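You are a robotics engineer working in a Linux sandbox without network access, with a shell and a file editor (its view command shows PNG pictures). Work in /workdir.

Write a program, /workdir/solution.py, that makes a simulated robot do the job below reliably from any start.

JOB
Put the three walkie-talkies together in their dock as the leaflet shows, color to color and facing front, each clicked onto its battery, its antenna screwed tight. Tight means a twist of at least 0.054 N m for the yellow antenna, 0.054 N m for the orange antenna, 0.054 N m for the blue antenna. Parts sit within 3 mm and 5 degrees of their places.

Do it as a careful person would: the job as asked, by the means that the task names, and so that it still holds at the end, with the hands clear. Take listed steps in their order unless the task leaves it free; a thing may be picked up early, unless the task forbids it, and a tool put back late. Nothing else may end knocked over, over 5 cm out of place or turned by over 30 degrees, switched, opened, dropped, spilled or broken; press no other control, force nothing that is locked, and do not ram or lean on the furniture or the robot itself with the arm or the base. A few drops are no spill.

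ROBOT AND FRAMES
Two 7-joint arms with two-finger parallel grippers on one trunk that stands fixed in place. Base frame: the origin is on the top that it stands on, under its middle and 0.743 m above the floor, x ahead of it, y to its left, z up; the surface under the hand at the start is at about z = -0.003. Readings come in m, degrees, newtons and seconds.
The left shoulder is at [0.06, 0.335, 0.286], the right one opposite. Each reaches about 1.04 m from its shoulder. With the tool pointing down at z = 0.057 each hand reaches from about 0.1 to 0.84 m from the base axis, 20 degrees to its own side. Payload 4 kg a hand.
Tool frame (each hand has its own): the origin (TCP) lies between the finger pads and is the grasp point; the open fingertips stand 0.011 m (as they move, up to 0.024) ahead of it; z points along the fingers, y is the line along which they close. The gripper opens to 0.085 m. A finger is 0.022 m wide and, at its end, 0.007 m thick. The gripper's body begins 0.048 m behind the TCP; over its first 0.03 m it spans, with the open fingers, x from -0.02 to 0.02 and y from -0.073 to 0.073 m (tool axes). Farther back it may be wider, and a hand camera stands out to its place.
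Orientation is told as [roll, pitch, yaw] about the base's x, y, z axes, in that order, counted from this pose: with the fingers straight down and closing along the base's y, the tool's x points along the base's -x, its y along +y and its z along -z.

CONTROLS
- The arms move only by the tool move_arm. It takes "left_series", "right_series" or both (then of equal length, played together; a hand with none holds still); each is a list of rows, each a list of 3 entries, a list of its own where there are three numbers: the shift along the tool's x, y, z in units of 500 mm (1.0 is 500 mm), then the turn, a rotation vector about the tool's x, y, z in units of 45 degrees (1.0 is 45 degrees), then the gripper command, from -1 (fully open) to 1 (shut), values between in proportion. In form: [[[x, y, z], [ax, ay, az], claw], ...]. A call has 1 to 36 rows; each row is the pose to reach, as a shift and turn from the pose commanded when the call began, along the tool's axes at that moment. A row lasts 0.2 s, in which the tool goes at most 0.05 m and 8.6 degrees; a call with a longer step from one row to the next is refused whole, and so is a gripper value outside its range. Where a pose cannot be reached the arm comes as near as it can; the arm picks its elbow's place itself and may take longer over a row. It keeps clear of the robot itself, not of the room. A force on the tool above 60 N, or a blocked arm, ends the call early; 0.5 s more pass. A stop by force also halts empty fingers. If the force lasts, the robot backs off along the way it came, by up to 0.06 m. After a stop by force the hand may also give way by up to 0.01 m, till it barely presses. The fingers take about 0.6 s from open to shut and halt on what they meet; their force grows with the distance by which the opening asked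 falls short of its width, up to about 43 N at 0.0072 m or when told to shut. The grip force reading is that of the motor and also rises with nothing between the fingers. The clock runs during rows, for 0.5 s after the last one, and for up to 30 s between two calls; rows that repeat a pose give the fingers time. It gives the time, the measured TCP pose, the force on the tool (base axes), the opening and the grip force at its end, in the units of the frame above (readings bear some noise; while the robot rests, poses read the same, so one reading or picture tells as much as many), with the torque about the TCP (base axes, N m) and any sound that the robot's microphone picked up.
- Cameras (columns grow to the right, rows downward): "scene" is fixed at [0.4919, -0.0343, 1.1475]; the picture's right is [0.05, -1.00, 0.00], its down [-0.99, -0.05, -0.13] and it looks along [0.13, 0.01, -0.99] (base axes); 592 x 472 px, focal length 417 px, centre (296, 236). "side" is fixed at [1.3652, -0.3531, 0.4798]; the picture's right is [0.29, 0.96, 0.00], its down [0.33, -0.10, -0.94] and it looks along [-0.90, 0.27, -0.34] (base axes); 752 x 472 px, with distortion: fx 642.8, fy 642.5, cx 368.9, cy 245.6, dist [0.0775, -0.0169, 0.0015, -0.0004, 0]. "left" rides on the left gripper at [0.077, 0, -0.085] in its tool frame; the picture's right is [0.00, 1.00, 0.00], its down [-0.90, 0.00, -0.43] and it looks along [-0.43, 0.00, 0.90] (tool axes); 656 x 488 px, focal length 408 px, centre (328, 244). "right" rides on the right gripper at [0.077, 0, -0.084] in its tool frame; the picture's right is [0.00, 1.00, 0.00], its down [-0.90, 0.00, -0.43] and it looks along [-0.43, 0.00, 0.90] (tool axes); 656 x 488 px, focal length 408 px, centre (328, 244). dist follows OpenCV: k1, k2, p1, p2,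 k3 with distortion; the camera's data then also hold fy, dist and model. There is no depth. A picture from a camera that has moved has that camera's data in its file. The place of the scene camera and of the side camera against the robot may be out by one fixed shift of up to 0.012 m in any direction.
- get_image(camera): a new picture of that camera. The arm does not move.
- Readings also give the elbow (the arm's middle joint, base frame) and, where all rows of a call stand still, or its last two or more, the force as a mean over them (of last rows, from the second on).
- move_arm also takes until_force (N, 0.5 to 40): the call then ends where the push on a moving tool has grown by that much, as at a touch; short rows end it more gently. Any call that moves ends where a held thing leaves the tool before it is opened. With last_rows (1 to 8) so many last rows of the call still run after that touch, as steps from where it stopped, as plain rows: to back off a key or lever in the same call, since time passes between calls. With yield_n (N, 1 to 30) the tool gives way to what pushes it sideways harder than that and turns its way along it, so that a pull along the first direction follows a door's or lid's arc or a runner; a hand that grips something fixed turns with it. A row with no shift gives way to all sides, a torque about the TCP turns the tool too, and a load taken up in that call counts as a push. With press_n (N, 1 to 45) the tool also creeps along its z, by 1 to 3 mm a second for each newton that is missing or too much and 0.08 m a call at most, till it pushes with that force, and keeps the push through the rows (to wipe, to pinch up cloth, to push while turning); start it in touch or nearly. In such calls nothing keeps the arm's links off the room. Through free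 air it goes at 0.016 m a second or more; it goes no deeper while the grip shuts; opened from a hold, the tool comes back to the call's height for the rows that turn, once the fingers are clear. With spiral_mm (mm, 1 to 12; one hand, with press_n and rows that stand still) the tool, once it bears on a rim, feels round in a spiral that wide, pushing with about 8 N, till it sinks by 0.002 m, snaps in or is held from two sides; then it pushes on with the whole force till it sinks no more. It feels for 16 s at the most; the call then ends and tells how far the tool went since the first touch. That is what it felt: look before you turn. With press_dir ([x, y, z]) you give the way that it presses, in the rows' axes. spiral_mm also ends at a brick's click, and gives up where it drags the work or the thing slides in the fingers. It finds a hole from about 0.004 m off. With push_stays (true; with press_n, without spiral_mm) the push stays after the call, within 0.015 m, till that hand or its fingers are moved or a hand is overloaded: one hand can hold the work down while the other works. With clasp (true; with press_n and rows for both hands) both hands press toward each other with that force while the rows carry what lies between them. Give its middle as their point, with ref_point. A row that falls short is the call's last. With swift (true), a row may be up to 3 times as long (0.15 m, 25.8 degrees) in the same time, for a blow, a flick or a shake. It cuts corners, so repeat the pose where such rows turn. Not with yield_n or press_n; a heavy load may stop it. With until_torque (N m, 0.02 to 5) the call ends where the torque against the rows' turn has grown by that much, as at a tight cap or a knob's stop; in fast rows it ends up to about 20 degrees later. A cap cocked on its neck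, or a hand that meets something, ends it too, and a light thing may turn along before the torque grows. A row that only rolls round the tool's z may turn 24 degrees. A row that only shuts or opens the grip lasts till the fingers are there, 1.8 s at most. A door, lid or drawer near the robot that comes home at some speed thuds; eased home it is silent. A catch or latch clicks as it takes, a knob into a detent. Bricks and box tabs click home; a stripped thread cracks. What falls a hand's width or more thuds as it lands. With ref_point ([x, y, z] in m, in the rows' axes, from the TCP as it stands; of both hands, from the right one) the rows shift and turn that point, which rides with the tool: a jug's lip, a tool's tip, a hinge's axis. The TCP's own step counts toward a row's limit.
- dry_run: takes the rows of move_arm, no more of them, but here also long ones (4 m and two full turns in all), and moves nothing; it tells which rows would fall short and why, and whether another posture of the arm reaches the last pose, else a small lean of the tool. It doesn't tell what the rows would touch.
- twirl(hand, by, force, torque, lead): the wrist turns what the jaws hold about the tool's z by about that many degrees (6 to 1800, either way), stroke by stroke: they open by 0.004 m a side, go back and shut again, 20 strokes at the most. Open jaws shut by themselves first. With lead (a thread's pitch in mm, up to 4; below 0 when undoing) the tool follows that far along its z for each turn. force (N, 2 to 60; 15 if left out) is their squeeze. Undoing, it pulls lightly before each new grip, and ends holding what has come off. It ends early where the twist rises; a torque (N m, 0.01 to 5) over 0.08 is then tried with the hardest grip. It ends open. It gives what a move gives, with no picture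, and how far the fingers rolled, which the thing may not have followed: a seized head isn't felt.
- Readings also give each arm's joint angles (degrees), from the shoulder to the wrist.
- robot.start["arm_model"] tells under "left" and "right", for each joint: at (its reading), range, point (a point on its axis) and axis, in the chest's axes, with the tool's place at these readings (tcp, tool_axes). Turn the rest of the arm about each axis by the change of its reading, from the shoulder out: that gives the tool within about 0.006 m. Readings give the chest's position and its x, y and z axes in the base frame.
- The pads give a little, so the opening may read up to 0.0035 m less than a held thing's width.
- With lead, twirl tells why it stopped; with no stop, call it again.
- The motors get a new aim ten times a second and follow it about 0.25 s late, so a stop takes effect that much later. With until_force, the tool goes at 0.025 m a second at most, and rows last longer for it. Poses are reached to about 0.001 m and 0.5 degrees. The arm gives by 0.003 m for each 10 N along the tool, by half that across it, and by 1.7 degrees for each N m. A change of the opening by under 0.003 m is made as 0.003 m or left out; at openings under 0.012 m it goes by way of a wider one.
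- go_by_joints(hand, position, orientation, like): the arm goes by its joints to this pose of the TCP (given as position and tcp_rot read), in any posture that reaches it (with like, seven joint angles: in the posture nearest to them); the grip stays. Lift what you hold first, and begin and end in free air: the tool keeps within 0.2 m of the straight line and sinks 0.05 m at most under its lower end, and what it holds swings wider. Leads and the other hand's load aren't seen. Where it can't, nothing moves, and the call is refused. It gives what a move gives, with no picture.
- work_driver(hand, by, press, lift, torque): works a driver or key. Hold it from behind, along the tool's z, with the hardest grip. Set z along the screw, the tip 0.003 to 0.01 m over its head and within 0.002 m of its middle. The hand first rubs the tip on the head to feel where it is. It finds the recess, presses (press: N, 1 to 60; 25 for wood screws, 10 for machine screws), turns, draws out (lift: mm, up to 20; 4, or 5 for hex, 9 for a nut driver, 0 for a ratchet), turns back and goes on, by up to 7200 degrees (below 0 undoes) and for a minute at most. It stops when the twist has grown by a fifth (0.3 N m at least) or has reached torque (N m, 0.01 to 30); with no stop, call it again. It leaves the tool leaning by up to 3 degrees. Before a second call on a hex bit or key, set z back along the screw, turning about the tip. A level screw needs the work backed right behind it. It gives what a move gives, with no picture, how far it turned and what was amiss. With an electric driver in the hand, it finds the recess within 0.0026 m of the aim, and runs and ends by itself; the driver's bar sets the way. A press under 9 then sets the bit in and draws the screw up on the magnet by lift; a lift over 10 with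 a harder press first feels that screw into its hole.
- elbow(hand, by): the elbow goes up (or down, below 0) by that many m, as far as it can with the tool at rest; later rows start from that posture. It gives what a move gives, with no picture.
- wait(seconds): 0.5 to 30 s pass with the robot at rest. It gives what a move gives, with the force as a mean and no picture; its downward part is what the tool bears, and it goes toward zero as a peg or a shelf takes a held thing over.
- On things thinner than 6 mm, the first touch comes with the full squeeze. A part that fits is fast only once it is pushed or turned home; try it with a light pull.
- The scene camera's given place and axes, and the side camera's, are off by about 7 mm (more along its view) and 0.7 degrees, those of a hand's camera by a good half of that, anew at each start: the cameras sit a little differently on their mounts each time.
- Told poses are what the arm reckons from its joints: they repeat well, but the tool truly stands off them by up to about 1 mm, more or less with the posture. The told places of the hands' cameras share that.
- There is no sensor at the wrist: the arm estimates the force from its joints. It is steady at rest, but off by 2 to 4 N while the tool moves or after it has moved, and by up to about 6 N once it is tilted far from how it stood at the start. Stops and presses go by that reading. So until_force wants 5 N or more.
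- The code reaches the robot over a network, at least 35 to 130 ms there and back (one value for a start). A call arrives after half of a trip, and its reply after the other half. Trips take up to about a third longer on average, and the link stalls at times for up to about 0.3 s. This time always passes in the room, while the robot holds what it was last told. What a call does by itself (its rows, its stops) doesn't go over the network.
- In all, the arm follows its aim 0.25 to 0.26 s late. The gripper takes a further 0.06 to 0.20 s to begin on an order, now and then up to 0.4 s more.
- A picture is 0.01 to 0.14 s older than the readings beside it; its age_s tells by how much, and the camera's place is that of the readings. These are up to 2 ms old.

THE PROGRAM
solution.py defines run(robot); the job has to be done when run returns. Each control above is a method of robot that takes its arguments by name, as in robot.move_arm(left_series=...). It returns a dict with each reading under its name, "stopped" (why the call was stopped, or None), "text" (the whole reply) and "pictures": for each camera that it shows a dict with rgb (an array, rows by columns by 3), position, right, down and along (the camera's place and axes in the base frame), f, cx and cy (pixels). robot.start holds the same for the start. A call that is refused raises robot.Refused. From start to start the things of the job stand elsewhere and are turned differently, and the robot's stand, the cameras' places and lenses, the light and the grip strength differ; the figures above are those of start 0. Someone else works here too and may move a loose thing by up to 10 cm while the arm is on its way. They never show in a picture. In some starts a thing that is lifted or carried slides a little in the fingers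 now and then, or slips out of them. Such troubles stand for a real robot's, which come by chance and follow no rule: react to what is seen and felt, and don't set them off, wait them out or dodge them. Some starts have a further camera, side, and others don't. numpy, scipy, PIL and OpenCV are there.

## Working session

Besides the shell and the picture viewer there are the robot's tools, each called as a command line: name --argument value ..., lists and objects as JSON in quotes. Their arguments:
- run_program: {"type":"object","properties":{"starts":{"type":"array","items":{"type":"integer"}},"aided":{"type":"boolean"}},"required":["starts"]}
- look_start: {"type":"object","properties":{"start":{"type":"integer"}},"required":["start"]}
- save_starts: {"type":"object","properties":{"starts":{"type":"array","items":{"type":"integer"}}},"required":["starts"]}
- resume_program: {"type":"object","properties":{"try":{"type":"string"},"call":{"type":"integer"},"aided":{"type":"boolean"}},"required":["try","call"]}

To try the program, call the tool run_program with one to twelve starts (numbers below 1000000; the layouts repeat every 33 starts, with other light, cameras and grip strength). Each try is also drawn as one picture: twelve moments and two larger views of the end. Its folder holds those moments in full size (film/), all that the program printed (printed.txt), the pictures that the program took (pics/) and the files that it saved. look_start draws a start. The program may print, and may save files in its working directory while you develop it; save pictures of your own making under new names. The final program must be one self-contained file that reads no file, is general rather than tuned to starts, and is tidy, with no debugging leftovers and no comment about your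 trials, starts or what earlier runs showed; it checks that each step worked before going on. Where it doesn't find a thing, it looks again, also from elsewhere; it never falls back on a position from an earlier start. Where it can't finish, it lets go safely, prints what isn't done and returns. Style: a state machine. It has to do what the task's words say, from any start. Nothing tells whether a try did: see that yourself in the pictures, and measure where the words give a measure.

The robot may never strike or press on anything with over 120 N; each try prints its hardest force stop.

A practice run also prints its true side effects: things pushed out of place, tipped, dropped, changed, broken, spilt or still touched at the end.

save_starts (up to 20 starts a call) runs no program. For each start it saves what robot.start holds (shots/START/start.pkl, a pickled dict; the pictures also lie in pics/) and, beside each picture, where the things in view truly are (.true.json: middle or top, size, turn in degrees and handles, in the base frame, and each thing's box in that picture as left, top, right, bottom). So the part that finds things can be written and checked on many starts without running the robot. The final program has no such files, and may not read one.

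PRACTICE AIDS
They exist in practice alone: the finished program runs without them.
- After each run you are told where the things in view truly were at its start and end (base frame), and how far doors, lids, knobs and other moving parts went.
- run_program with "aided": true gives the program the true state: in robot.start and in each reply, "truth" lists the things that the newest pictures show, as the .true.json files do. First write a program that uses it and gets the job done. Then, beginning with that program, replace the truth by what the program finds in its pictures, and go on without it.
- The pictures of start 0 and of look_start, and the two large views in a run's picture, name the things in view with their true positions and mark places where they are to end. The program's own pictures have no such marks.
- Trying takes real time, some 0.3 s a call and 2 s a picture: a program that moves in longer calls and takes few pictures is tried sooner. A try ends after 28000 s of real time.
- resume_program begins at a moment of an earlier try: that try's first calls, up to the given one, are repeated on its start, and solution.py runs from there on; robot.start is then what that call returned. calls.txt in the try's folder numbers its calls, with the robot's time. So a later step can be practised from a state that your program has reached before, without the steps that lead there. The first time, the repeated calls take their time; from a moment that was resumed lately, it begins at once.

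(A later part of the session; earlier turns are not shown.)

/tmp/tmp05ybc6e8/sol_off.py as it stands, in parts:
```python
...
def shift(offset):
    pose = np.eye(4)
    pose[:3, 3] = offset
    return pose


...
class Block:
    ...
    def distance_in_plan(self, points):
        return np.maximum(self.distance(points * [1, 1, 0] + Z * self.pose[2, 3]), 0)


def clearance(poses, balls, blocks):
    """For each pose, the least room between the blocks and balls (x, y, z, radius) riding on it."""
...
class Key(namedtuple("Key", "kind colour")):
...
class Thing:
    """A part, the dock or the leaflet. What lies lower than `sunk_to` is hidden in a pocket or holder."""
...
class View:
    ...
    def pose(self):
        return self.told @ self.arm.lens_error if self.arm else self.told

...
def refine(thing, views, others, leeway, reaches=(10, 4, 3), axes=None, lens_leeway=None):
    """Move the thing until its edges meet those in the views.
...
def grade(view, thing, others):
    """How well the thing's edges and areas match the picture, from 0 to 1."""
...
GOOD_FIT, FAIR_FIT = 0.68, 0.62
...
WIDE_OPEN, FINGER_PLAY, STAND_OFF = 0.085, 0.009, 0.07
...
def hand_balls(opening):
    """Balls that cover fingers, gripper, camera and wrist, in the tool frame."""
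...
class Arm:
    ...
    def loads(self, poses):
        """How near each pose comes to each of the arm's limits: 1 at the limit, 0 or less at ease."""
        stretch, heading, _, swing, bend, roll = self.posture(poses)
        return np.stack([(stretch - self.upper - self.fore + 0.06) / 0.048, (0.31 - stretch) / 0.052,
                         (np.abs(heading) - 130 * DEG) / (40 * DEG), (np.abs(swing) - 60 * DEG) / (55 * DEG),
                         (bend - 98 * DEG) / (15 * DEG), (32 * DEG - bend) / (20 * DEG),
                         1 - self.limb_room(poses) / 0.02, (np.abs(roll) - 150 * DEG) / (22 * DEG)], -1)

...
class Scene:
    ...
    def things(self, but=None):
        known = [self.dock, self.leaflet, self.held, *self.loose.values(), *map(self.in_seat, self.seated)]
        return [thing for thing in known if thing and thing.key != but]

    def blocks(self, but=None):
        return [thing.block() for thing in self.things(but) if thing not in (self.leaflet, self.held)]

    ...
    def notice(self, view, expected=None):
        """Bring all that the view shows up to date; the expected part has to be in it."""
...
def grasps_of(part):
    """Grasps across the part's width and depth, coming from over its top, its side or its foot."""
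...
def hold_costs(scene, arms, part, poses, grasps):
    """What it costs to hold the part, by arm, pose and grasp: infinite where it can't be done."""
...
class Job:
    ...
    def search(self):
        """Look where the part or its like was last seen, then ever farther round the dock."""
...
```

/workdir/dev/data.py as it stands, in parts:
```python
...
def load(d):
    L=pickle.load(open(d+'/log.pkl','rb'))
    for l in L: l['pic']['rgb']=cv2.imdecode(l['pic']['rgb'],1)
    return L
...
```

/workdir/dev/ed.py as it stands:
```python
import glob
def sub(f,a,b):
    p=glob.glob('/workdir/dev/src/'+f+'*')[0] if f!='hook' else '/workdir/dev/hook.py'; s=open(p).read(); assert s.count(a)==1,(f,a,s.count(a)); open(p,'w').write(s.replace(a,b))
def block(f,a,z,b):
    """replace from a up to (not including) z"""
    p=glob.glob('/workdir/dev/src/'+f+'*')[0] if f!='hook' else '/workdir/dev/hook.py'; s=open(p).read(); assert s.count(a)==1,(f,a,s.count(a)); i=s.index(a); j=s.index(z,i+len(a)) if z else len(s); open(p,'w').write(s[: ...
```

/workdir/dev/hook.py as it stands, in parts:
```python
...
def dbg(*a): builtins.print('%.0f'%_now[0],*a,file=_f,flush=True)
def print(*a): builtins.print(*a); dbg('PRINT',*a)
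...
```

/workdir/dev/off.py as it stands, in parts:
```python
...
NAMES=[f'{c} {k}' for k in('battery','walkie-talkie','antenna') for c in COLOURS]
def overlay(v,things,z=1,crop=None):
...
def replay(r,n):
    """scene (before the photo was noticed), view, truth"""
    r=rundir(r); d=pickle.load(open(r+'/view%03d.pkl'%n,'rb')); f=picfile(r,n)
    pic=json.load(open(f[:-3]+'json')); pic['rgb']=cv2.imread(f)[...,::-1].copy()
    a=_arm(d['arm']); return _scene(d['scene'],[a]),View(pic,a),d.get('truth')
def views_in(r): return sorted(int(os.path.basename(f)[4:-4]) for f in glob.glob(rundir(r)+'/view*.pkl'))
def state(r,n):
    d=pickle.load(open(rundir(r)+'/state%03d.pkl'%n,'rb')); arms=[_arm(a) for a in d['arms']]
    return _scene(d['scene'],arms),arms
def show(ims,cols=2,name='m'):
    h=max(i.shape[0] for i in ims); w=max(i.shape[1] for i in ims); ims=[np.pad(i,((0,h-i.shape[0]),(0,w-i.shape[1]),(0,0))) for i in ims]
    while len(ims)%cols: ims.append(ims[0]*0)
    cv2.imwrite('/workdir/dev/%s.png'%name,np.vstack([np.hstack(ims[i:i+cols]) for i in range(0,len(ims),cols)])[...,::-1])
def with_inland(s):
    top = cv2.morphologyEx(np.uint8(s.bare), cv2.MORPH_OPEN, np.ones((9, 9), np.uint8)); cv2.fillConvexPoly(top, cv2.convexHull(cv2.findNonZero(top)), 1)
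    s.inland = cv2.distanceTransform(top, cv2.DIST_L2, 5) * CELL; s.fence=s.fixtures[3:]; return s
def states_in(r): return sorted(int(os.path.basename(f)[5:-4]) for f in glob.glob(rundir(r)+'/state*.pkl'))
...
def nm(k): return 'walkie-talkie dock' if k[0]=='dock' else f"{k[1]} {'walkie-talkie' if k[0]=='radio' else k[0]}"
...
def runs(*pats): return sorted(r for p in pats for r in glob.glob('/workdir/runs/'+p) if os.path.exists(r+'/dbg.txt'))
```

```bash
cd /workdir && cat > /tmp/e2.py <<'E'
from ed import *
block('30','''    refine(dock, views, [], [0.01, 0.01, 0.01, 0, 0, 0.05], (24, 12, 6, 3),''','''        raise DockMoved''','''    for count in range(1, len(views) + 1):
        refine(dock, views[:count], [], [0.01, 0.01, 0.01, 0, 0, 0.05], (24, 8, 3),
               lens_leeway=[0.003, 0.003, 0.004, 0.006, 0.006, 0.006])
    if np.percentile([grade(view, dock, []) for view in views], 25) < GOOD_FIT:
''')
E
dev/py /tmp/e2.py
for r in 181 183 184 187; do echo "##### $r"; grep -E "PRINT|LOST|  exp| NEW|plan .*None" runs/026_start$r/dbg.txt | awk '/DROP/{f=1} f' | grep -vE "tilt 0/0|tilt 90/90|holds a twist|slipped out" | cut -c1-110 | head -34; done
```

```text
##### 181
210 PRINT DROP blue battery
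298 PRINT DROP yellow radio
369 PRINT DROP orange radio
393 PRINT DROP blue radio
483 PRINT pick: the yellow radio is not where it was
496 PRINT examine: can't tell the front of the yellow radio from its back
519 PRINT pick: the yellow radio is not where it was
532 PRINT pick: the yellow radio is not where it was
574 PRINT pick: the yellow radio is not where it was
612 PRINT examine: can't tell the front of the yellow radio from its back
640 PRINT pick: the yellow radio is not where it was
650 PRINT pick: the yellow radio is not where it was
679 PRINT pick: the yellow radio is not where it was
1047 PRINT Not done: yellow radio, yellow antenna.
##### 183
120 PRINT DROP orange battery
120 PRINT The orange battery does not get into its seat; it is set down and taken anew.
174 PRINT DROP yellow battery
177   NEW yellow battery g 0.67 m 33 err[1.5 9.9 1.1] yaw 180 tilt 90/44
199 PRINT DROP blue battery
203   NEW yellow battery g 0.69 m 101 err[20.5 -1.7  1.3] yaw -75 tilt 90/44
209   LOST battery yellow 0.56 err[20.4 -1.4  2.3] yaw -75 tilt 90/44
209   NEW yellow antenna g 0.71 m 0 err[-308.4   81.9    6.8] yaw 0 tilt 90/0
209 PRINT pick: the yellow battery is not where it was
214   LOST antenna yellow 0.54 err[-308.1   82.1    6.8] yaw 0 tilt 90/0
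219   NEW orange antenna g 0.71 m 0 err[-285.1  176.9    6.7] yaw 0 tilt 90/0
219   NEW yellow battery g 0.74 m 105 err[14.3 -0.5  0.9] yaw -173 tilt 90/44
223   LOST antenna orange 0.60 err[-284.6  177.9    6.7] yaw 0 tilt 90/0
223   LOST battery yellow 0.60 err[13.8  0.1  1. ] yaw -172 tilt 90/44
228   NEW yellow battery g 0.72 m 45 err[14.2 -1.1  1.1] yaw -179 tilt 90/44
228   NEW orange antenna g 0.70 m 0 err[-302.4  154.8    6.7] yaw 0 tilt 90/0
233   LOST battery yellow 0.52 err[14.3 -0.1  1.1] yaw -173 tilt 90/44
233   LOST antenna orange 0.57 err[-302.3  155.8    6.8] yaw 0 tilt 90/0
237   NEW yellow battery g 0.77 m 289 err[8.1 7.8 1.2] yaw 92 tilt 90/44
242   LOST battery yellow 0.54 err[6.5 7.  1.3] yaw 94 tilt 90/44
256   NEW orange antenna g 0.71 m 0 err[-306.   155.     6.8] yaw 0 tilt 90/0
256   NEW yellow battery g 0.67 m 13 err[15.2  1.7  1.3] yaw 98 tilt 90/44
262   LOST antenna orange 0.54 err[-305.6  155.6    6.8] yaw 0 tilt 90/0
262   LOST battery yellow 0.54 err[14.7  0.5  1.2] yaw 108 tilt 90/44
267   NEW yellow battery g 0.76 m 318 err[22.8 -3.5  1.8] yaw -87 tilt 90/44
267   NEW orange antenna g 0.71 m 0 err[-286.8  180.     6.8] yaw 0 tilt 90/0
274   LOST battery yellow 0.38 err[22.8 -3.9  1.5] yaw -83 tilt 90/44
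274   LOST antenna orange 0.08 err[-284.9  179.5    6.7] yaw 0 tilt 90/0
274 PRINT pick: the yellow battery is not where it was
284   NEW yellow antenna g 0.71 m 0 err[-308.7   45.5    6.7] yaw 0 tilt 90/0
284   NEW yellow battery g 0.81 m 2 err[ 12.1   0.8 -11.5] yaw -178 tilt 89/44
284   NEW orange antenna g 0.72 m 0 err[-309.2  160.2    6.7] yaw 0 tilt 90/0
284  plan 1.1s yellow battery None
310  plan 1.2s yellow battery None
##### 184
142 PRINT DROP yellow battery
146   NEW yellow antenna g 0.77 m 0 err[-104.5  278.5    7.6] yaw 0 tilt 90/0
152   NEW yellow battery g 0.70 m 59 err[10.7 12.7  1.7] yaw 90 tilt 90/50
175 PRINT DROP blue battery
197   LOST battery yellow 0.35 err[ 9.7 11.3  1.8] yaw 90 tilt 90/50
197 PRINT pick: the yellow battery is not where it was
201   NEW yellow antenna g 0.76 m 0 err[-103.1  278.5    7.6] yaw 0 tilt 90/0
294 PRINT The yellow battery is nowhere to be seen.
451 PRINT DROP orange radio
454   NEW yellow antenna g 0.74 m 0 err[-101.1  281.2    7.7] yaw 0 tilt 90/0
670   NEW yellow antenna g 0.76 m 0 err[-151.3  290.6    7.6] yaw 0 tilt 90/0
670   NEW yellow battery g 0.80 m 156 err[ 5.4  2.3 11.4] yaw 31 tilt 94/50
782   LOST battery yellow 0.30 err[ 6.3  0.1 11.4] yaw 25 tilt 94/50
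782 PRINT pick: the yellow battery is not where it was
792   NEW yellow antenna g 0.78 m 0 err[-104.4  278.1    7.6] yaw 0 tilt 90/0
800   NEW yellow antenna g 0.77 m 0 err[-151.5  290.2    7.6] yaw 0 tilt 90/0
824   NEW yellow antenna g 0.69 m 0 err[-125.5  290.5    7.6] yaw 0 tilt 90/0
903 PRINT The yellow battery is nowhere to be seen.
911   NEW yellow antenna g 0.75 m 0 err[-104.4  280.9    7.6] yaw 0 tilt 90/0
922 PRINT Not done: yellow battery, yellow radio, yellow antenna.
##### 187
121 PRINT DROP orange battery
172 PRINT DROP blue battery
180   NEW blue battery g 0.87 m 0 err[-3.8  3.   4.1] yaw 173 tilt 85/49
190 PRINT examine: can't tell the front of the blue battery from its back
198   NEW blue antenna g 0.70 m 0 err[-310.4  285.2    8. ] yaw 0 tilt 90/0
198   NEW blue battery g 0.73 m 0 err[ 5.5 -4.9  5. ] yaw 176 tilt 92/49
263   LOST battery blue 0.50 err[ 4.9 -4.3  4.9] yaw 176 tilt 92/49
272   NEW blue antenna g 0.68 m 0 err[-313.6  287.8    8.1] yaw 0 tilt 90/0
287   LOST antenna blue 0.45 err[-318.2  293.     8.1] yaw 0 tilt 90/0
301   NEW blue antenna g 0.69 m 0 err[-318.9  281.1    8. ] yaw 0 tilt 90/0
301 PRINT check: the blue battery is not in its seat
313   NEW blue antenna g 0.69 m 0 err[-317.   277.7    8.1] yaw 0 tilt 90/0
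323   LOST antenna blue 0.58 err[-314.3  281.6    8.1] yaw 0 tilt 90/0
413 PRINT DROP yellow radio
417   NEW blue antenna g 0.70 m 0 err[-296.8  288.9    8. ] yaw 0 tilt 90/0
417  plan 1.2s yellow radio None
454  plan 1.2s yellow radio None
480  plan 1.2s yellow radio None
487   LOST antenna blue 0.53 err[-299.7  283.1    9. ] yaw 0 tilt 89/0
500 PRINT DROP blue radio
506   NEW blue antenna g 0.69 m 0 err[-301.4  279.     8. ] yaw 0 tilt 90/0
506  plan 1.2s yellow radio None
513   LOST antenna blue 0.53 err[-301.3  282.8    7.8] yaw 0 tilt 90/0
539   NEW blue antenna g 0.69 m 0 err[-288.6  278.4    8. ] yaw 0 tilt 90/0
539  plan 1.2s yellow radio None
556   NEW blue antenna g 0.68 m 0 err[-329.2  299.7    7.9] yaw 0 tilt 90/0
604 PRINT The blue radio does not get into its seat; it is set down and taken anew.
612  plan 1.2s yellow radio None
630   NEW blue antenna g 0.69 m 0 err[-263.9  285.7    8. ] yaw 0 tilt 90/0
662 PRINT The blue radio does not get into its seat; it is set down and taken anew.
673   LOST antenna blue 0.49 err[-261.7  285.     7.9] yaw 0 tilt 90/0
687   NEW blue antenna g 0.70 m 0 err[-310.8  279.6    8. ] yaw 0 tilt 90/0
687  plan 1.3s yellow radio None
698   LOST antenna blue 0.38 err[-310.6  278.8    8. ] yaw 0 tilt 90/0
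```

```bash
cd /workdir && cat > /tmp/tum.py <<'E'
from off import *
# list of (run, view, name, truth) where a part is at an odd tilt & not held
D=[]
for r in runs('026_*','025_start168'):
    last={}
    for n in views_in(r):
        d=pickle.load(open(r+'/view%03d.pkl'%n,'rb')); T=d['truth']; held=d['scene']['held']
        for name in NAMES:
            t=T.get(name)
            if t and 5<t['tilt']%90<85 and not (held and nm(held[:2])==name):
                k=(name,tuple(np.round(t['centre'],2)),t['tilt']//4)
                last.setdefault(k,[]).append(n); D.append((r,n,name))
    for k,v in last.items(): print(r[-12:],k[0],np.array(k[1]),k[2]*4,len(v),v[:6])
pickle.dump(D,open('/tmp/tum.pkl','wb'))
E
dev/py /tmp/tum.py;  for r in 188 193 194 198; do echo "##### $r"; grep -E "PRINT|LOST|  exp| NEW|plan .*None|accept|spot_dock" runs/026_start$r/dbg.txt | awk '/DROP/{f=1} f' | grep -vE "tilt 0/0|holds a twist|slipped out|antenna" | cut -c1-100 | head -12; done
```

```text
025_start168 orange battery [ 0.44 -0.04  0.06] 44 21 [274, 280, 286, 292, 298, 305]
026_start182 blue walkie-talkie [0.3  0.09 0.03] 80 3 [315, 321, 324]
026_start183 yellow battery [ 0.47 -0.13  0.05] 44 74 [112, 115, 127, 130, 133, 136]
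026_start184 yellow battery [0.5  0.03 0.05] 48 78 [95, 98, 101, 104, 116, 121]
026_start187 blue battery [0.36 0.01 0.05] 48 170 [114, 117, 120, 123, 126, 129]
026_start187 blue battery [0.36 0.01 0.05] 44 11 [317, 320, 327, 332, 335, 341]
026_start188 yellow battery [ 0.49 -0.13  0.06] 60 2 [103, 106]
026_start188 yellow battery [ 0.49 -0.13  0.06] 48 94 [118, 121, 128, 130, 135, 142]
026_start188 blue antenna [ 0.44 -0.09  0.04] 48 6 [487, 490, 493, 496, 499, 502]
026_start193 yellow battery [ 0.48 -0.07  0.05] 60 2 [99, 102]
026_start198 orange battery [ 0.47 -0.03  0.05] 68 10 [77, 80, 85, 88, 91, 94]
##### 188
138 PRINT DROP blue battery
165 PRINT DROP yellow battery
169   NEW yellow battery g 0.85 m 40 err[-2.3  0.   1.5] yaw 180 tilt 90/61
188 PRINT DROP orange battery
192   NEW orange battery g 0.90 m 547 err[-1.7  0.9  1.2] yaw -0 tilt 90/90
242   exp yellow battery g 0.52 m 104 err[-2.5 -0.3  1.7] yaw 179 tilt 90/50
242 PRINT pick: the dock is not where it was
242  spot_dock 143 0.82 [395. -90.]
242  spot_dock 144 0.62 [ 870. -765.]
246  spot_dock 147 0.78 [400. -80.]
256   NEW yellow battery g 0.68 m 71 err[-7.8 -7.2  2.3] yaw -175 tilt 90/50
256 PRINT pick: the yellow battery is not where it was
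##### 193
140 PRINT DROP orange battery
144   NEW orange battery g 0.95 m 185 err[ 0.4  0.9 -0.2] yaw 0 tilt 90/90
170 PRINT DROP yellow battery
174   NEW yellow battery g 0.77 m 311 err[27.2 25.9  1.1] yaw 1 tilt 90/60
195 PRINT DROP blue battery
199 PRINT search: the dock is not where it was
199  spot_dock 115 0.64 [265. 840.]
199  spot_dock 116 0.55 [ 905. -865.]
201  spot_dock 119 0.67 [400.  65.]
205   NEW yellow battery g 0.85 m 45 err[ 0.3  0.8 -0.5] yaw -115 tilt 90/90
205   NEW orange battery g 0.96 m 108 err[-0.5  1.2 -0.7] yaw -0 tilt 90/90
205   NEW blue battery g 0.88 m 637 err[ 0.5 -0.5 -1.2] yaw 1 tilt 90/90
##### 194
116 PRINT DROP orange battery
116 PRINT The orange battery does not get into its seat; it is set down and taken anew.
201 PRINT DROP blue battery
205   NEW blue battery g 0.88 m 565 err[-0.7  0.5 -0.3] yaw 1 tilt 90/90
205  plan 1.1s blue battery None
205 PRINT plan: no hand can get at the blue battery
210   NEW blue battery g 0.87 m 649 err[-0.3  0.7 -0.7] yaw 0 tilt 90/90
210  plan 1.1s blue battery None
210 PRINT plan: no hand can get at the blue battery
216   NEW blue battery g 0.90 m 597 err[-0.1  0.5 -0.7] yaw 0 tilt 90/90
216  plan 1.1s blue battery None
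216 PRINT plan: no hand can get at the blue battery
##### 198
105 PRINT DROP orange battery
116 PRINT search: the dock is not where it was
116  spot_dock 81 0.56 [385.  15.]
116  spot_dock 82 0.69 [360. 495.]
119  spot_dock 85 0.52 [390.  15.]
121  spot_dock 88 0.54 [385.  20.]
123  spot_dock 91 0.53 [385.  20.]
125  spot_dock 94 0.53 [390.  15.]
127  spot_dock 97 0.51 [385.  20.]
129  spot_dock 100 0.53 [385.  20.]
132  spot_dock 103 0.44 [390.  20.]
135  spot_dock 106 0.54 [390.  15.]
```

```bash
cd /workdir && cat > /tmp/v2.py <<'E'
from off import *
ims=[]
for r,n,name in [('026_start183',112,'yellow battery'),('026_start183',133,'yellow battery'),('026_start184',98,'yellow battery'),('026_start187',120,'blue battery'),('026_start188',103,'yellow battery'),('026_start198',85,'orange battery'),('026_start188',490,'blue antenna'),('026_start193',99,'yellow battery')]:
    s,v,T=replay(r,n)
    ims.append(overlay(v,[],1,(np.array(T[name]['centre']),150)))
show(ims,4)
E
dev/py /tmp/v2.py; grep -v "^[0-9]*    \. " runs/026_start198/dbg.txt | awk '/DROP/{f=1} f' | head -24 | cut -c1-150;  grep -v "^[0-9]*    \. " runs/026_start181/dbg.txt | awk '$1>=460 && $1<=580' | grep -E "yellow|TRAVEL" | grep -v "==" | cut -c1-150 | head -40
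```

```text
105 PRINT DROP orange battery
109 PRINT insert: the orange battery slipped out of the grasp
109 == RECOVER battery orange
109 == CHOOSE battery orange
109 == SEARCH battery yellow
112  pic 77 1.0s dock False sh 0.41 g 0.64 err[0.5 0.2 0.3] yaw 0 tilt 0/0
112   NEW yellow battery g 0.82 m 147 err[-0.6  0.5 -0.5] yaw -1 tilt 0/0
112 == CHOOSE battery yellow
112 == SEARCH battery orange
116  pic 80 0.1s dock False sh 1.01 g 0.66 err[0.5 0.2 0.3] yaw 0 tilt 0/0
116 PRINT search: the dock is not where it was
116 == FIND_DOCK battery orange
116  spot_dock 81 0.56 [385.  15.]
116  spot_dock 82 0.69 [360. 495.]
119  spot_dock 85 0.52 [390.  15.]
119  accept False ('0.73', 'err[0.5 0.2 0.3] yaw 0 tilt 0/0')
121  spot_dock 88 0.54 [385.  20.]
121  accept False ('0.72', 'err[0.5 0.2 0.3] yaw 0 tilt 0/0')
123  spot_dock 91 0.53 [385.  20.]
123  accept False ('0.73', 'err[0.5 0.2 0.3] yaw 0 tilt 0/0')
125  spot_dock 94 0.53 [390.  15.]
125  accept False ('0.73', 'err[0.5 0.2 0.3] yaw 0 tilt 0/0')
127  spot_dock 97 0.51 [385.  20.]
127  accept False ('0.69', 'err[0.5 0.2 0.3] yaw 0 tilt 0/0')
464  is_seated radio yellow None sh 0.00 g 0.00 err[276.6  -7.6  89.8] yaw 141 tilt 0/90
468  is_seated radio yellow None sh 0.00 g 0.00 err[276.6  -7.6  89.8] yaw 141 tilt 0/90
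473  is_seated radio yellow False sh 0.85 g 0.15 err[276.6  -7.6  89.8] yaw 141 tilt 0/90
477   NEW yellow radio g 0.63 m 228 err[-8.8  2.  -0.4] yaw -77 tilt 90/90
477  plan 1.2s yellow radio ('8.31', 'left', (0, -90), (array([ 320.5, -160.5,   16.8]), 0))
483   LOST radio yellow 0.59 err[-9.   1.4 -0.8] yaw -82 tilt 90/90
483 PRINT pick: the yellow radio is not where it was
487   NEW yellow radio g 0.71 m 21 err[ 1.1  0.3 -0.9] yaw -95 tilt 90/90
487  plan 1.1s yellow radio ('5.49', 'left', (180, -45), (array([215. , -35. , -10.2]), 1))
496 PRINT examine: can't tell the front of the yellow radio from its back
500  is_seated radio yellow None sh 0.00 g 0.00 err[276.6  -7.6  89.8] yaw 141 tilt 0/90
505   NEW yellow radio g 0.71 m 42 err[ 1.1  0.2 -0.9] yaw -107 tilt 90/90
505  plan 1.2s yellow radio ('5.49', 'left', (180, -45), (array([215. , -35. , -10.2]), 1))
511  plan 1.3s yellow radio ('5.49', 'left', (180, -45), (array([215. , -35. , -10.2]), 1))
519   exp yellow radio g 0.55 m 162 err[-10.    2.1  -0.9] yaw -30 tilt 90/90
519 PRINT pick: the yellow radio is not where it was
519  plan 1.3s yellow radio ('8.28', 'left', (0, -90), (array([ 320.5, -155.5,   16.8]), 0))
532   LOST radio yellow 0.60 err[-9.1  1.5 -1.1] yaw -27 tilt 90/90
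532 PRINT pick: the yellow radio is not where it was
536  is_seated radio yellow None sh 0.00 g 0.00 err[276.6  -7.6  89.8] yaw 141 tilt 0/90
540  is_seated radio yellow None sh 0.00 g 0.00 err[276.6  -7.6  89.8] yaw 141 tilt 0/90
546   NEW yellow radio g 0.62 m 15 err[-8.8  1.1 -0.6] yaw -93 tilt 90/90
546  plan 1.2s yellow radio ('8.31', 'left', (0, -90), (array([ 320.5, -160.5,   16.8]), 0))
551   LOST radio yellow 0.60 err[-9.3  1.8 -2.1] yaw -93 tilt 90/90
556  is_seated radio yellow None sh 0.00 g 0.00 err[276.6  -7.6  89.8] yaw 141 tilt 0/90
560   NEW yellow radio g 0.71 m 41 err[ 1.1  0.2 -0.8] yaw -104 tilt 90/90
560  plan 1.2s yellow radio ('5.52', 'left', (180, -45), (array([215. , -35. , -10.2]), 1))
566  plan 1.2s yellow radio ('5.52', 'left', (180, -45), (array([215. , -35. , -10.2]), 1))
574   LOST radio yellow 0.62 err[-0.2  0.5 -1. ] yaw 164 tilt 90/90
574 PRINT pick: the yellow radio is not where it was
579  is_seated radio yellow None sh 0.00 g 0.00 err[276.6  -7.6  89.8] yaw 141 tilt 0/90
```

View /workdir/dev/m.png

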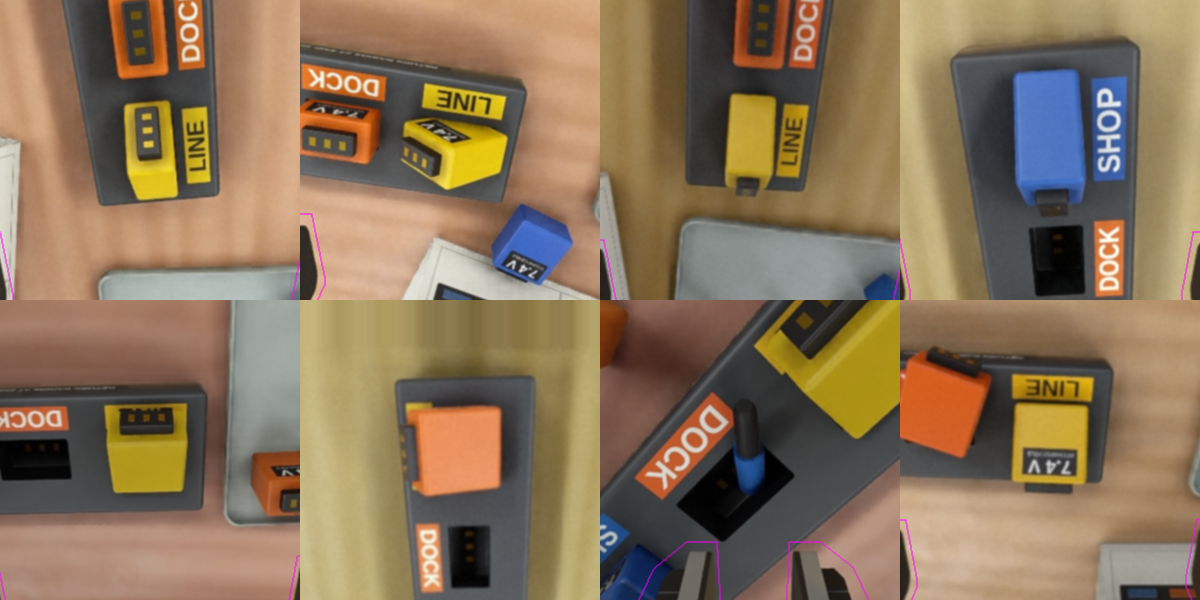

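```bash
cd /workdir && grep -B2 -E "NEW yellow radio|exp yellow radio" runs/026_start181/dbg.txt | grep " pic " | cut -c1-20 | tr '\n' ' '; grep -B2 -E "NEW yellow radio" runs/026_start187/dbg.txt | grep " pic " | cut -c1-20| tr '\n' ' ';  grep -B2 -E "NEW blue battery" runs/026_start194/dbg.txt | grep " pic " | cut -c1-20| tr '\n' ' '; grep -E "plan .*None" runs/026_start195/dbg.txt runs/026_start193/dbg.txt
```

```text
110  pic 65 0.9s doc 219  pic 130 0.7s do 285  pic 168 0.3s do 345  pic 204 1.0s do 477  pic 287 0.5s do 487  pic 293 0.5s do 505  pic 311 0.5s do 519  pic 320 0.2s do 546  pic 334 0.5s do 560  pic 343 0.5s do 588  pic 361 0.6s do 602  pic 370 0.6s do 621  pic 388 0.6s do 640  pic 403 0.1s do 662  pic 415 0.6s do 679  pic 427 0.2s do 809  pic 498 0.9s do 83  pic 59 1.0s dock 417  pic 258 1.2s do 765  pic 512 0.5s do 771  pic 516 0.7s do 788  pic 525 0.7s do 77  pic 54 0.9s dock 205  pic 136 0.5s do 210  pic 139 1.3s do 216  pic 142 0.6s do 236  pic 152 0.7s do runs/026_start195/dbg.txt:396  plan 1.3s orange radio None
runs/026_start193/dbg.txt:205  plan 1.1s yellow battery None
runs/026_start193/dbg.txt:205  plan 1.1s orange battery None
runs/026_start193/dbg.txt:230  plan 1.0s yellow battery None
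runs/026_start193/dbg.txt:230  plan 1.0s orange battery None
runs/026_start193/dbg.txt:256  plan 1.1s yellow battery None
runs/026_start193/dbg.txt:256  plan 1.1s orange battery None
runs/026_start193/dbg.txt:297  plan 1.3s yellow battery None
runs/026_start193/dbg.txt:297  plan 1.2s orange battery None
runs/026_start193/dbg.txt:303  plan 1.3s yellow battery None
runs/026_start193/dbg.txt:310  plan 1.2s yellow battery None
runs/026_start193/dbg.txt:310  plan 1.2s orange battery None
```

```bash
cd /workdir && cat > /tmp/v2.py <<'E'
from off import *
ims=[]
for r,n in [('026_start181',287),('026_start181',293),('026_start181',320),('026_start187',258),('026_start194',139),('026_start193',122)]:
    n=min(views_in(r),key=lambda m:abs(m-n))
    s,v,T=replay(r,n)
    s.notice(v)
    ims.append(cv2.resize(overlay(v,s.things()),None,fx=.75,fy=.75,interpolation=cv2.INTER_AREA))
show(ims,3)
E
dev/py /tmp/v2.py
```

```text
(no output)
```

View /workdir/dev/m.png

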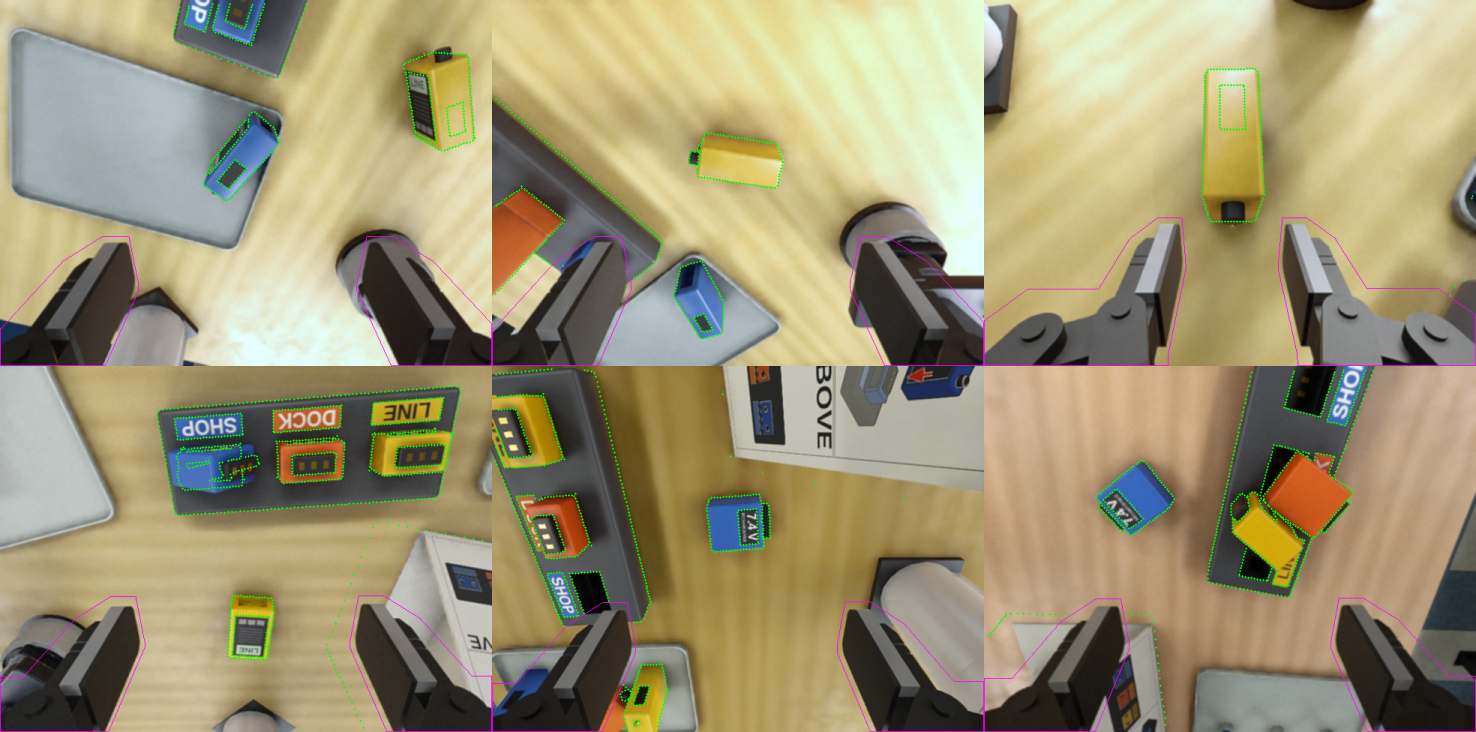

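```bash
cd /workdir && cat > /tmp/sl.py <<'E'
from off import *
import re
for r in runs('019*','020*','021*','022*','023*','024*','025*'):
    L=open(r+'/dbg.txt').read().splitlines()
    for i,l in enumerate(L):
        if 'held thing left' in l:
            p=np.array([float(x) for x in re.search(r'\[(.*?)\]',l).group(1).split()])/1000; n=int(l.split()[2])
            m=max(v for v in views_in(r) if v<n); d=pickle.load(open(r+'/view%03d.pkl'%m,'rb')); dock=Thing(*d['scene']['dock'][:4])
            st=[x for x in L[:i] if '==' in x][-1]
            print(r[-12:],st.split('==')[1],'from dock %.0f mm'%(1000*dock.block().distance_in_plan(p)),'from pick %.0f'%(1000*np.linalg.norm((d['arm']['pose'][:3,3]-p)[:2])),'z %.0f'%(p[2]*1000))
E
dev/py /tmp/sl.py
cat > /tmp/pn.py <<'E'
from off import *
for r,n,key in [('026_start187',258,Key('radio','yellow')),('026_start194',139,Key('battery','blue')),('026_start195',240,Key('radio','orange'))]:
    n=min(states_in(r),key=lambda m:abs(m-n)); s,arms=state(r,n); with_inland(s); s.seated={Key(*k) for k in s.seated}
    p=s.loose[key]; G=grasps_of(p)
    c=hold_costs(s,arms,p,p.pose[None],G)
    print(r,n,p.pose[:3,3],p.pose[:3,2],'feasible',[(arms[a].side,G[g].name) for a,_,g in np.argwhere(np.isfinite(c))][:8],'leaflet',s.leaflet.pose[:3,3],s.fixtures[3].half)
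    for g in G:
        t=p.pose@g.pose
        if t[2,2]<-0.45 and abs(t[2,1])<0.4:
            b=hand_balls(g.width+FINGER_PLAY); b[b[:,3]>.02,3]+=.008
            st=np.array([t,t@shift(-Z*.02),t@shift(-Z*STAND_OFF),shift(Z*.11)@t])
            print('  ',g.name[:2],'room',np.array([clearance(st,b,bl).min() for bl in (s.fixtures[:3],s.fixtures[3:],s.blocks(key))])*1000,[(a.loads(st).max(0).argmax().item(),a.loads(st).max().round(1).item()) for a in arms])
E
dev/py /tmp/pn.py
```

```text
s/019_start0  INSERT radio yellow from dock 32 mm from pick 145 z 158
s/019_start0  SET_DOWN radio orange from dock 83 mm from pick 28 z 112
/019_start11  INSERT battery yellow from dock 49 mm from pick 66 z 92
026_start187 258 [ 0.26 -0.14  0.02] [-0.77 -0.64 -0.  ] feasible [] leaflet [ 0.55 -0.35 -0.  ] [0.28 0.1  0.02]
   (90, -30) room [-96.3    4.83 180.73] [(4, 1.9), (1, 4.6)]
   (90, -45) room [-108.46    3.09  177.85] [(0, 0.5), (1, 5.2)]
   (90, -60) room [-96.93 -10.49 173.23] [(7, -0.5), (1, 4.8)]
   (90, -90) room [ 63.57 -20.72  98.77] [(5, -0.6), (1, 1.6)]
   (90, -90) room [ 78.51 -19.16  87.75] [(5, -0.6), (5, 1.3)]
   (90, -90) room [ 99.45 -16.97  73.85] [(5, -0.5), (5, 1.2)]
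   (90, -120) room [152.2  -12.15   7.47] [(3, -0.2), (3, -1.1)]
   (270, 30) room [-96.3    4.83 180.73] [(4, 1.9), (1, 4.6)]
   (270, 45) room [-108.46    3.09  177.85] [(0, 0.5), (1, 5.2)]
   (270, 60) room [-96.93 -10.49 173.52] [(0, -0.6), (1, 4.8)]
   (270, 90) room [ 17.07 -20.72 158.01] [(5, -0.6), (1, 1.6)]
   (270, 90) room [ 32.06 -19.16 144.86] [(5, -0.6), (5, 1.3)]
   (270, 90) room [ 53.04 -17.57 126.89] [(5, -0.5), (5, 1.2)]
   (270, 120) room [117.4  -12.15  74.89] [(3, -0.2), (7, 1.3)]
026_start194 139 [0.32 0.23 0.01] [-1.   -0.08 -0.  ] feasible [] leaflet [ 0.32 -0.04 -0.02] [0.25 0.1  0.02]
   (90, -30) room [-15.55 -42.73 123.51] [(6, 4.4), (6, 3.7)]
   (90, -45) room [-10.44 -43.2  120.6 ] [(6, 4.1), (6, 3.2)]
   (90, -60) room [-15.66 -44.48 116.22] [(1, 3.4), (6, 0.9)]
   (90, -90) room [101.9  -13.96  53.6 ] [(5, 1.3), (6, -0.3)]
   (90, -90) room [104.73 -10.96  51.08] [(5, 1.3), (6, -0.3)]
   (90, -90) room [113.27  -2.57  43.76] [(5, 1.2), (6, -0.2)]
   (90, -120) room [164.52  -3.56 -18.03] [(3, -0.9), (6, 1.2)]
   (270, 30) room [-15.55 -42.73 123.51] [(6, 4.4), (6, 3.7)]
   (270, 45) room [-10.44 -43.2  120.6 ] [(6, 4.1), (6, 3.2)]
   (270, 60) room [-15.66 -44.48 116.22] [(1, 3.4), (6, 0.9)]
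   (270, 90) room [ 58.89 -16.26 104.54] [(5, 1.3), (6, -0.3)]
   (270, 90) room [ 61.5  -16.41 102.15] [(5, 1.3), (6, -0.3)]
   (270, 90) room [ 69.46 -16.67  95.12] [(5, 1.2), (6, -0.2)]
   (270, 120) room [129.52  -3.56  48.28] [(7, 1.0), (6, 1.2)]
026_start195 232 [0.56 0.58 0.01] [ 0.31 -0.95 -0.  ] feasible [('left', (90, 60, np.float64(0.05600000000000001))), ('left', (90, 90, np.float64(0.05600000000000001))), ('left', (90, 90, np.float64(0.041))), ('left', (90, 90, 0.02)), ('left', (90, 120, 0.026)), ('left', (270, -30, np.float64(0.05600000000000001))), ('left', (270, -45, np.float64(0.05600000000000001))), ('left', (270, -60, np.float64(0.05600000000000001)))] leaflet [ 0.38 -0.06 -0.01] [0.22 0.1  0.02]
   (90, 30) room [419.25 224.49  39.24] [(6, 0.9), (6, 4.3)]
   (90, 45) room [415.79 247.9   52.97] [(3, -0.3), (0, 4.1)]
   (90, 60) room [411.79 275.41  64.54] [(3, -0.5), (0, 5.0)]
   (90, 90) room [406.04 320.44 113.21] [(5, -0.7), (0, 7.1)]
   (90, 90) room [405.51 329.49 121.81] [(5, -0.7), (0, 7.3)]
   (90, 90) room [405.54 342.79 135.34] [(5, -0.7), (0, 7.6)]
   (90, 120) room [409.03 392.33 189.83] [(3, -0.5), (0, 10.3)]
   (270, -30) room [419.25 244.8   51.18] [(6, 0.9), (6, 4.3)]
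   (270, -45) room [415.79 277.4   68.85] [(3, -0.3), (0, 4.1)]
   (270, -60) room [411.79 305.88  90.04] [(3, -0.5), (0, 5.0)]
   (270, -90) room [406.04 355.87 153.89] [(5, -0.7), (0, 7.1)]
   (270, -90) room [405.51 366.74 167.95] [(5, -0.7), (0, 7.3)]
   (270, -90) room [405.54 382.38 187.68] [(5, -0.7), (0, 7.6)]
   (270, -120) room [409.03 400.06 194.98] [(3, -0.5), (0, 10.3)]Traceback (most recent call last):
  File "/tmp/sl.py", line 7, in <module>
    p=np.array([float(x) for x in re.search(r'\[(.*?)\]',l).group(1).split()])/1000; n=int(l.split()[2])
                                  ^^^^^^^^^^^^^^^^^^^^^^^^^^^^^^^
AttributeError: 'NoneType' object has no attribute 'group'
```

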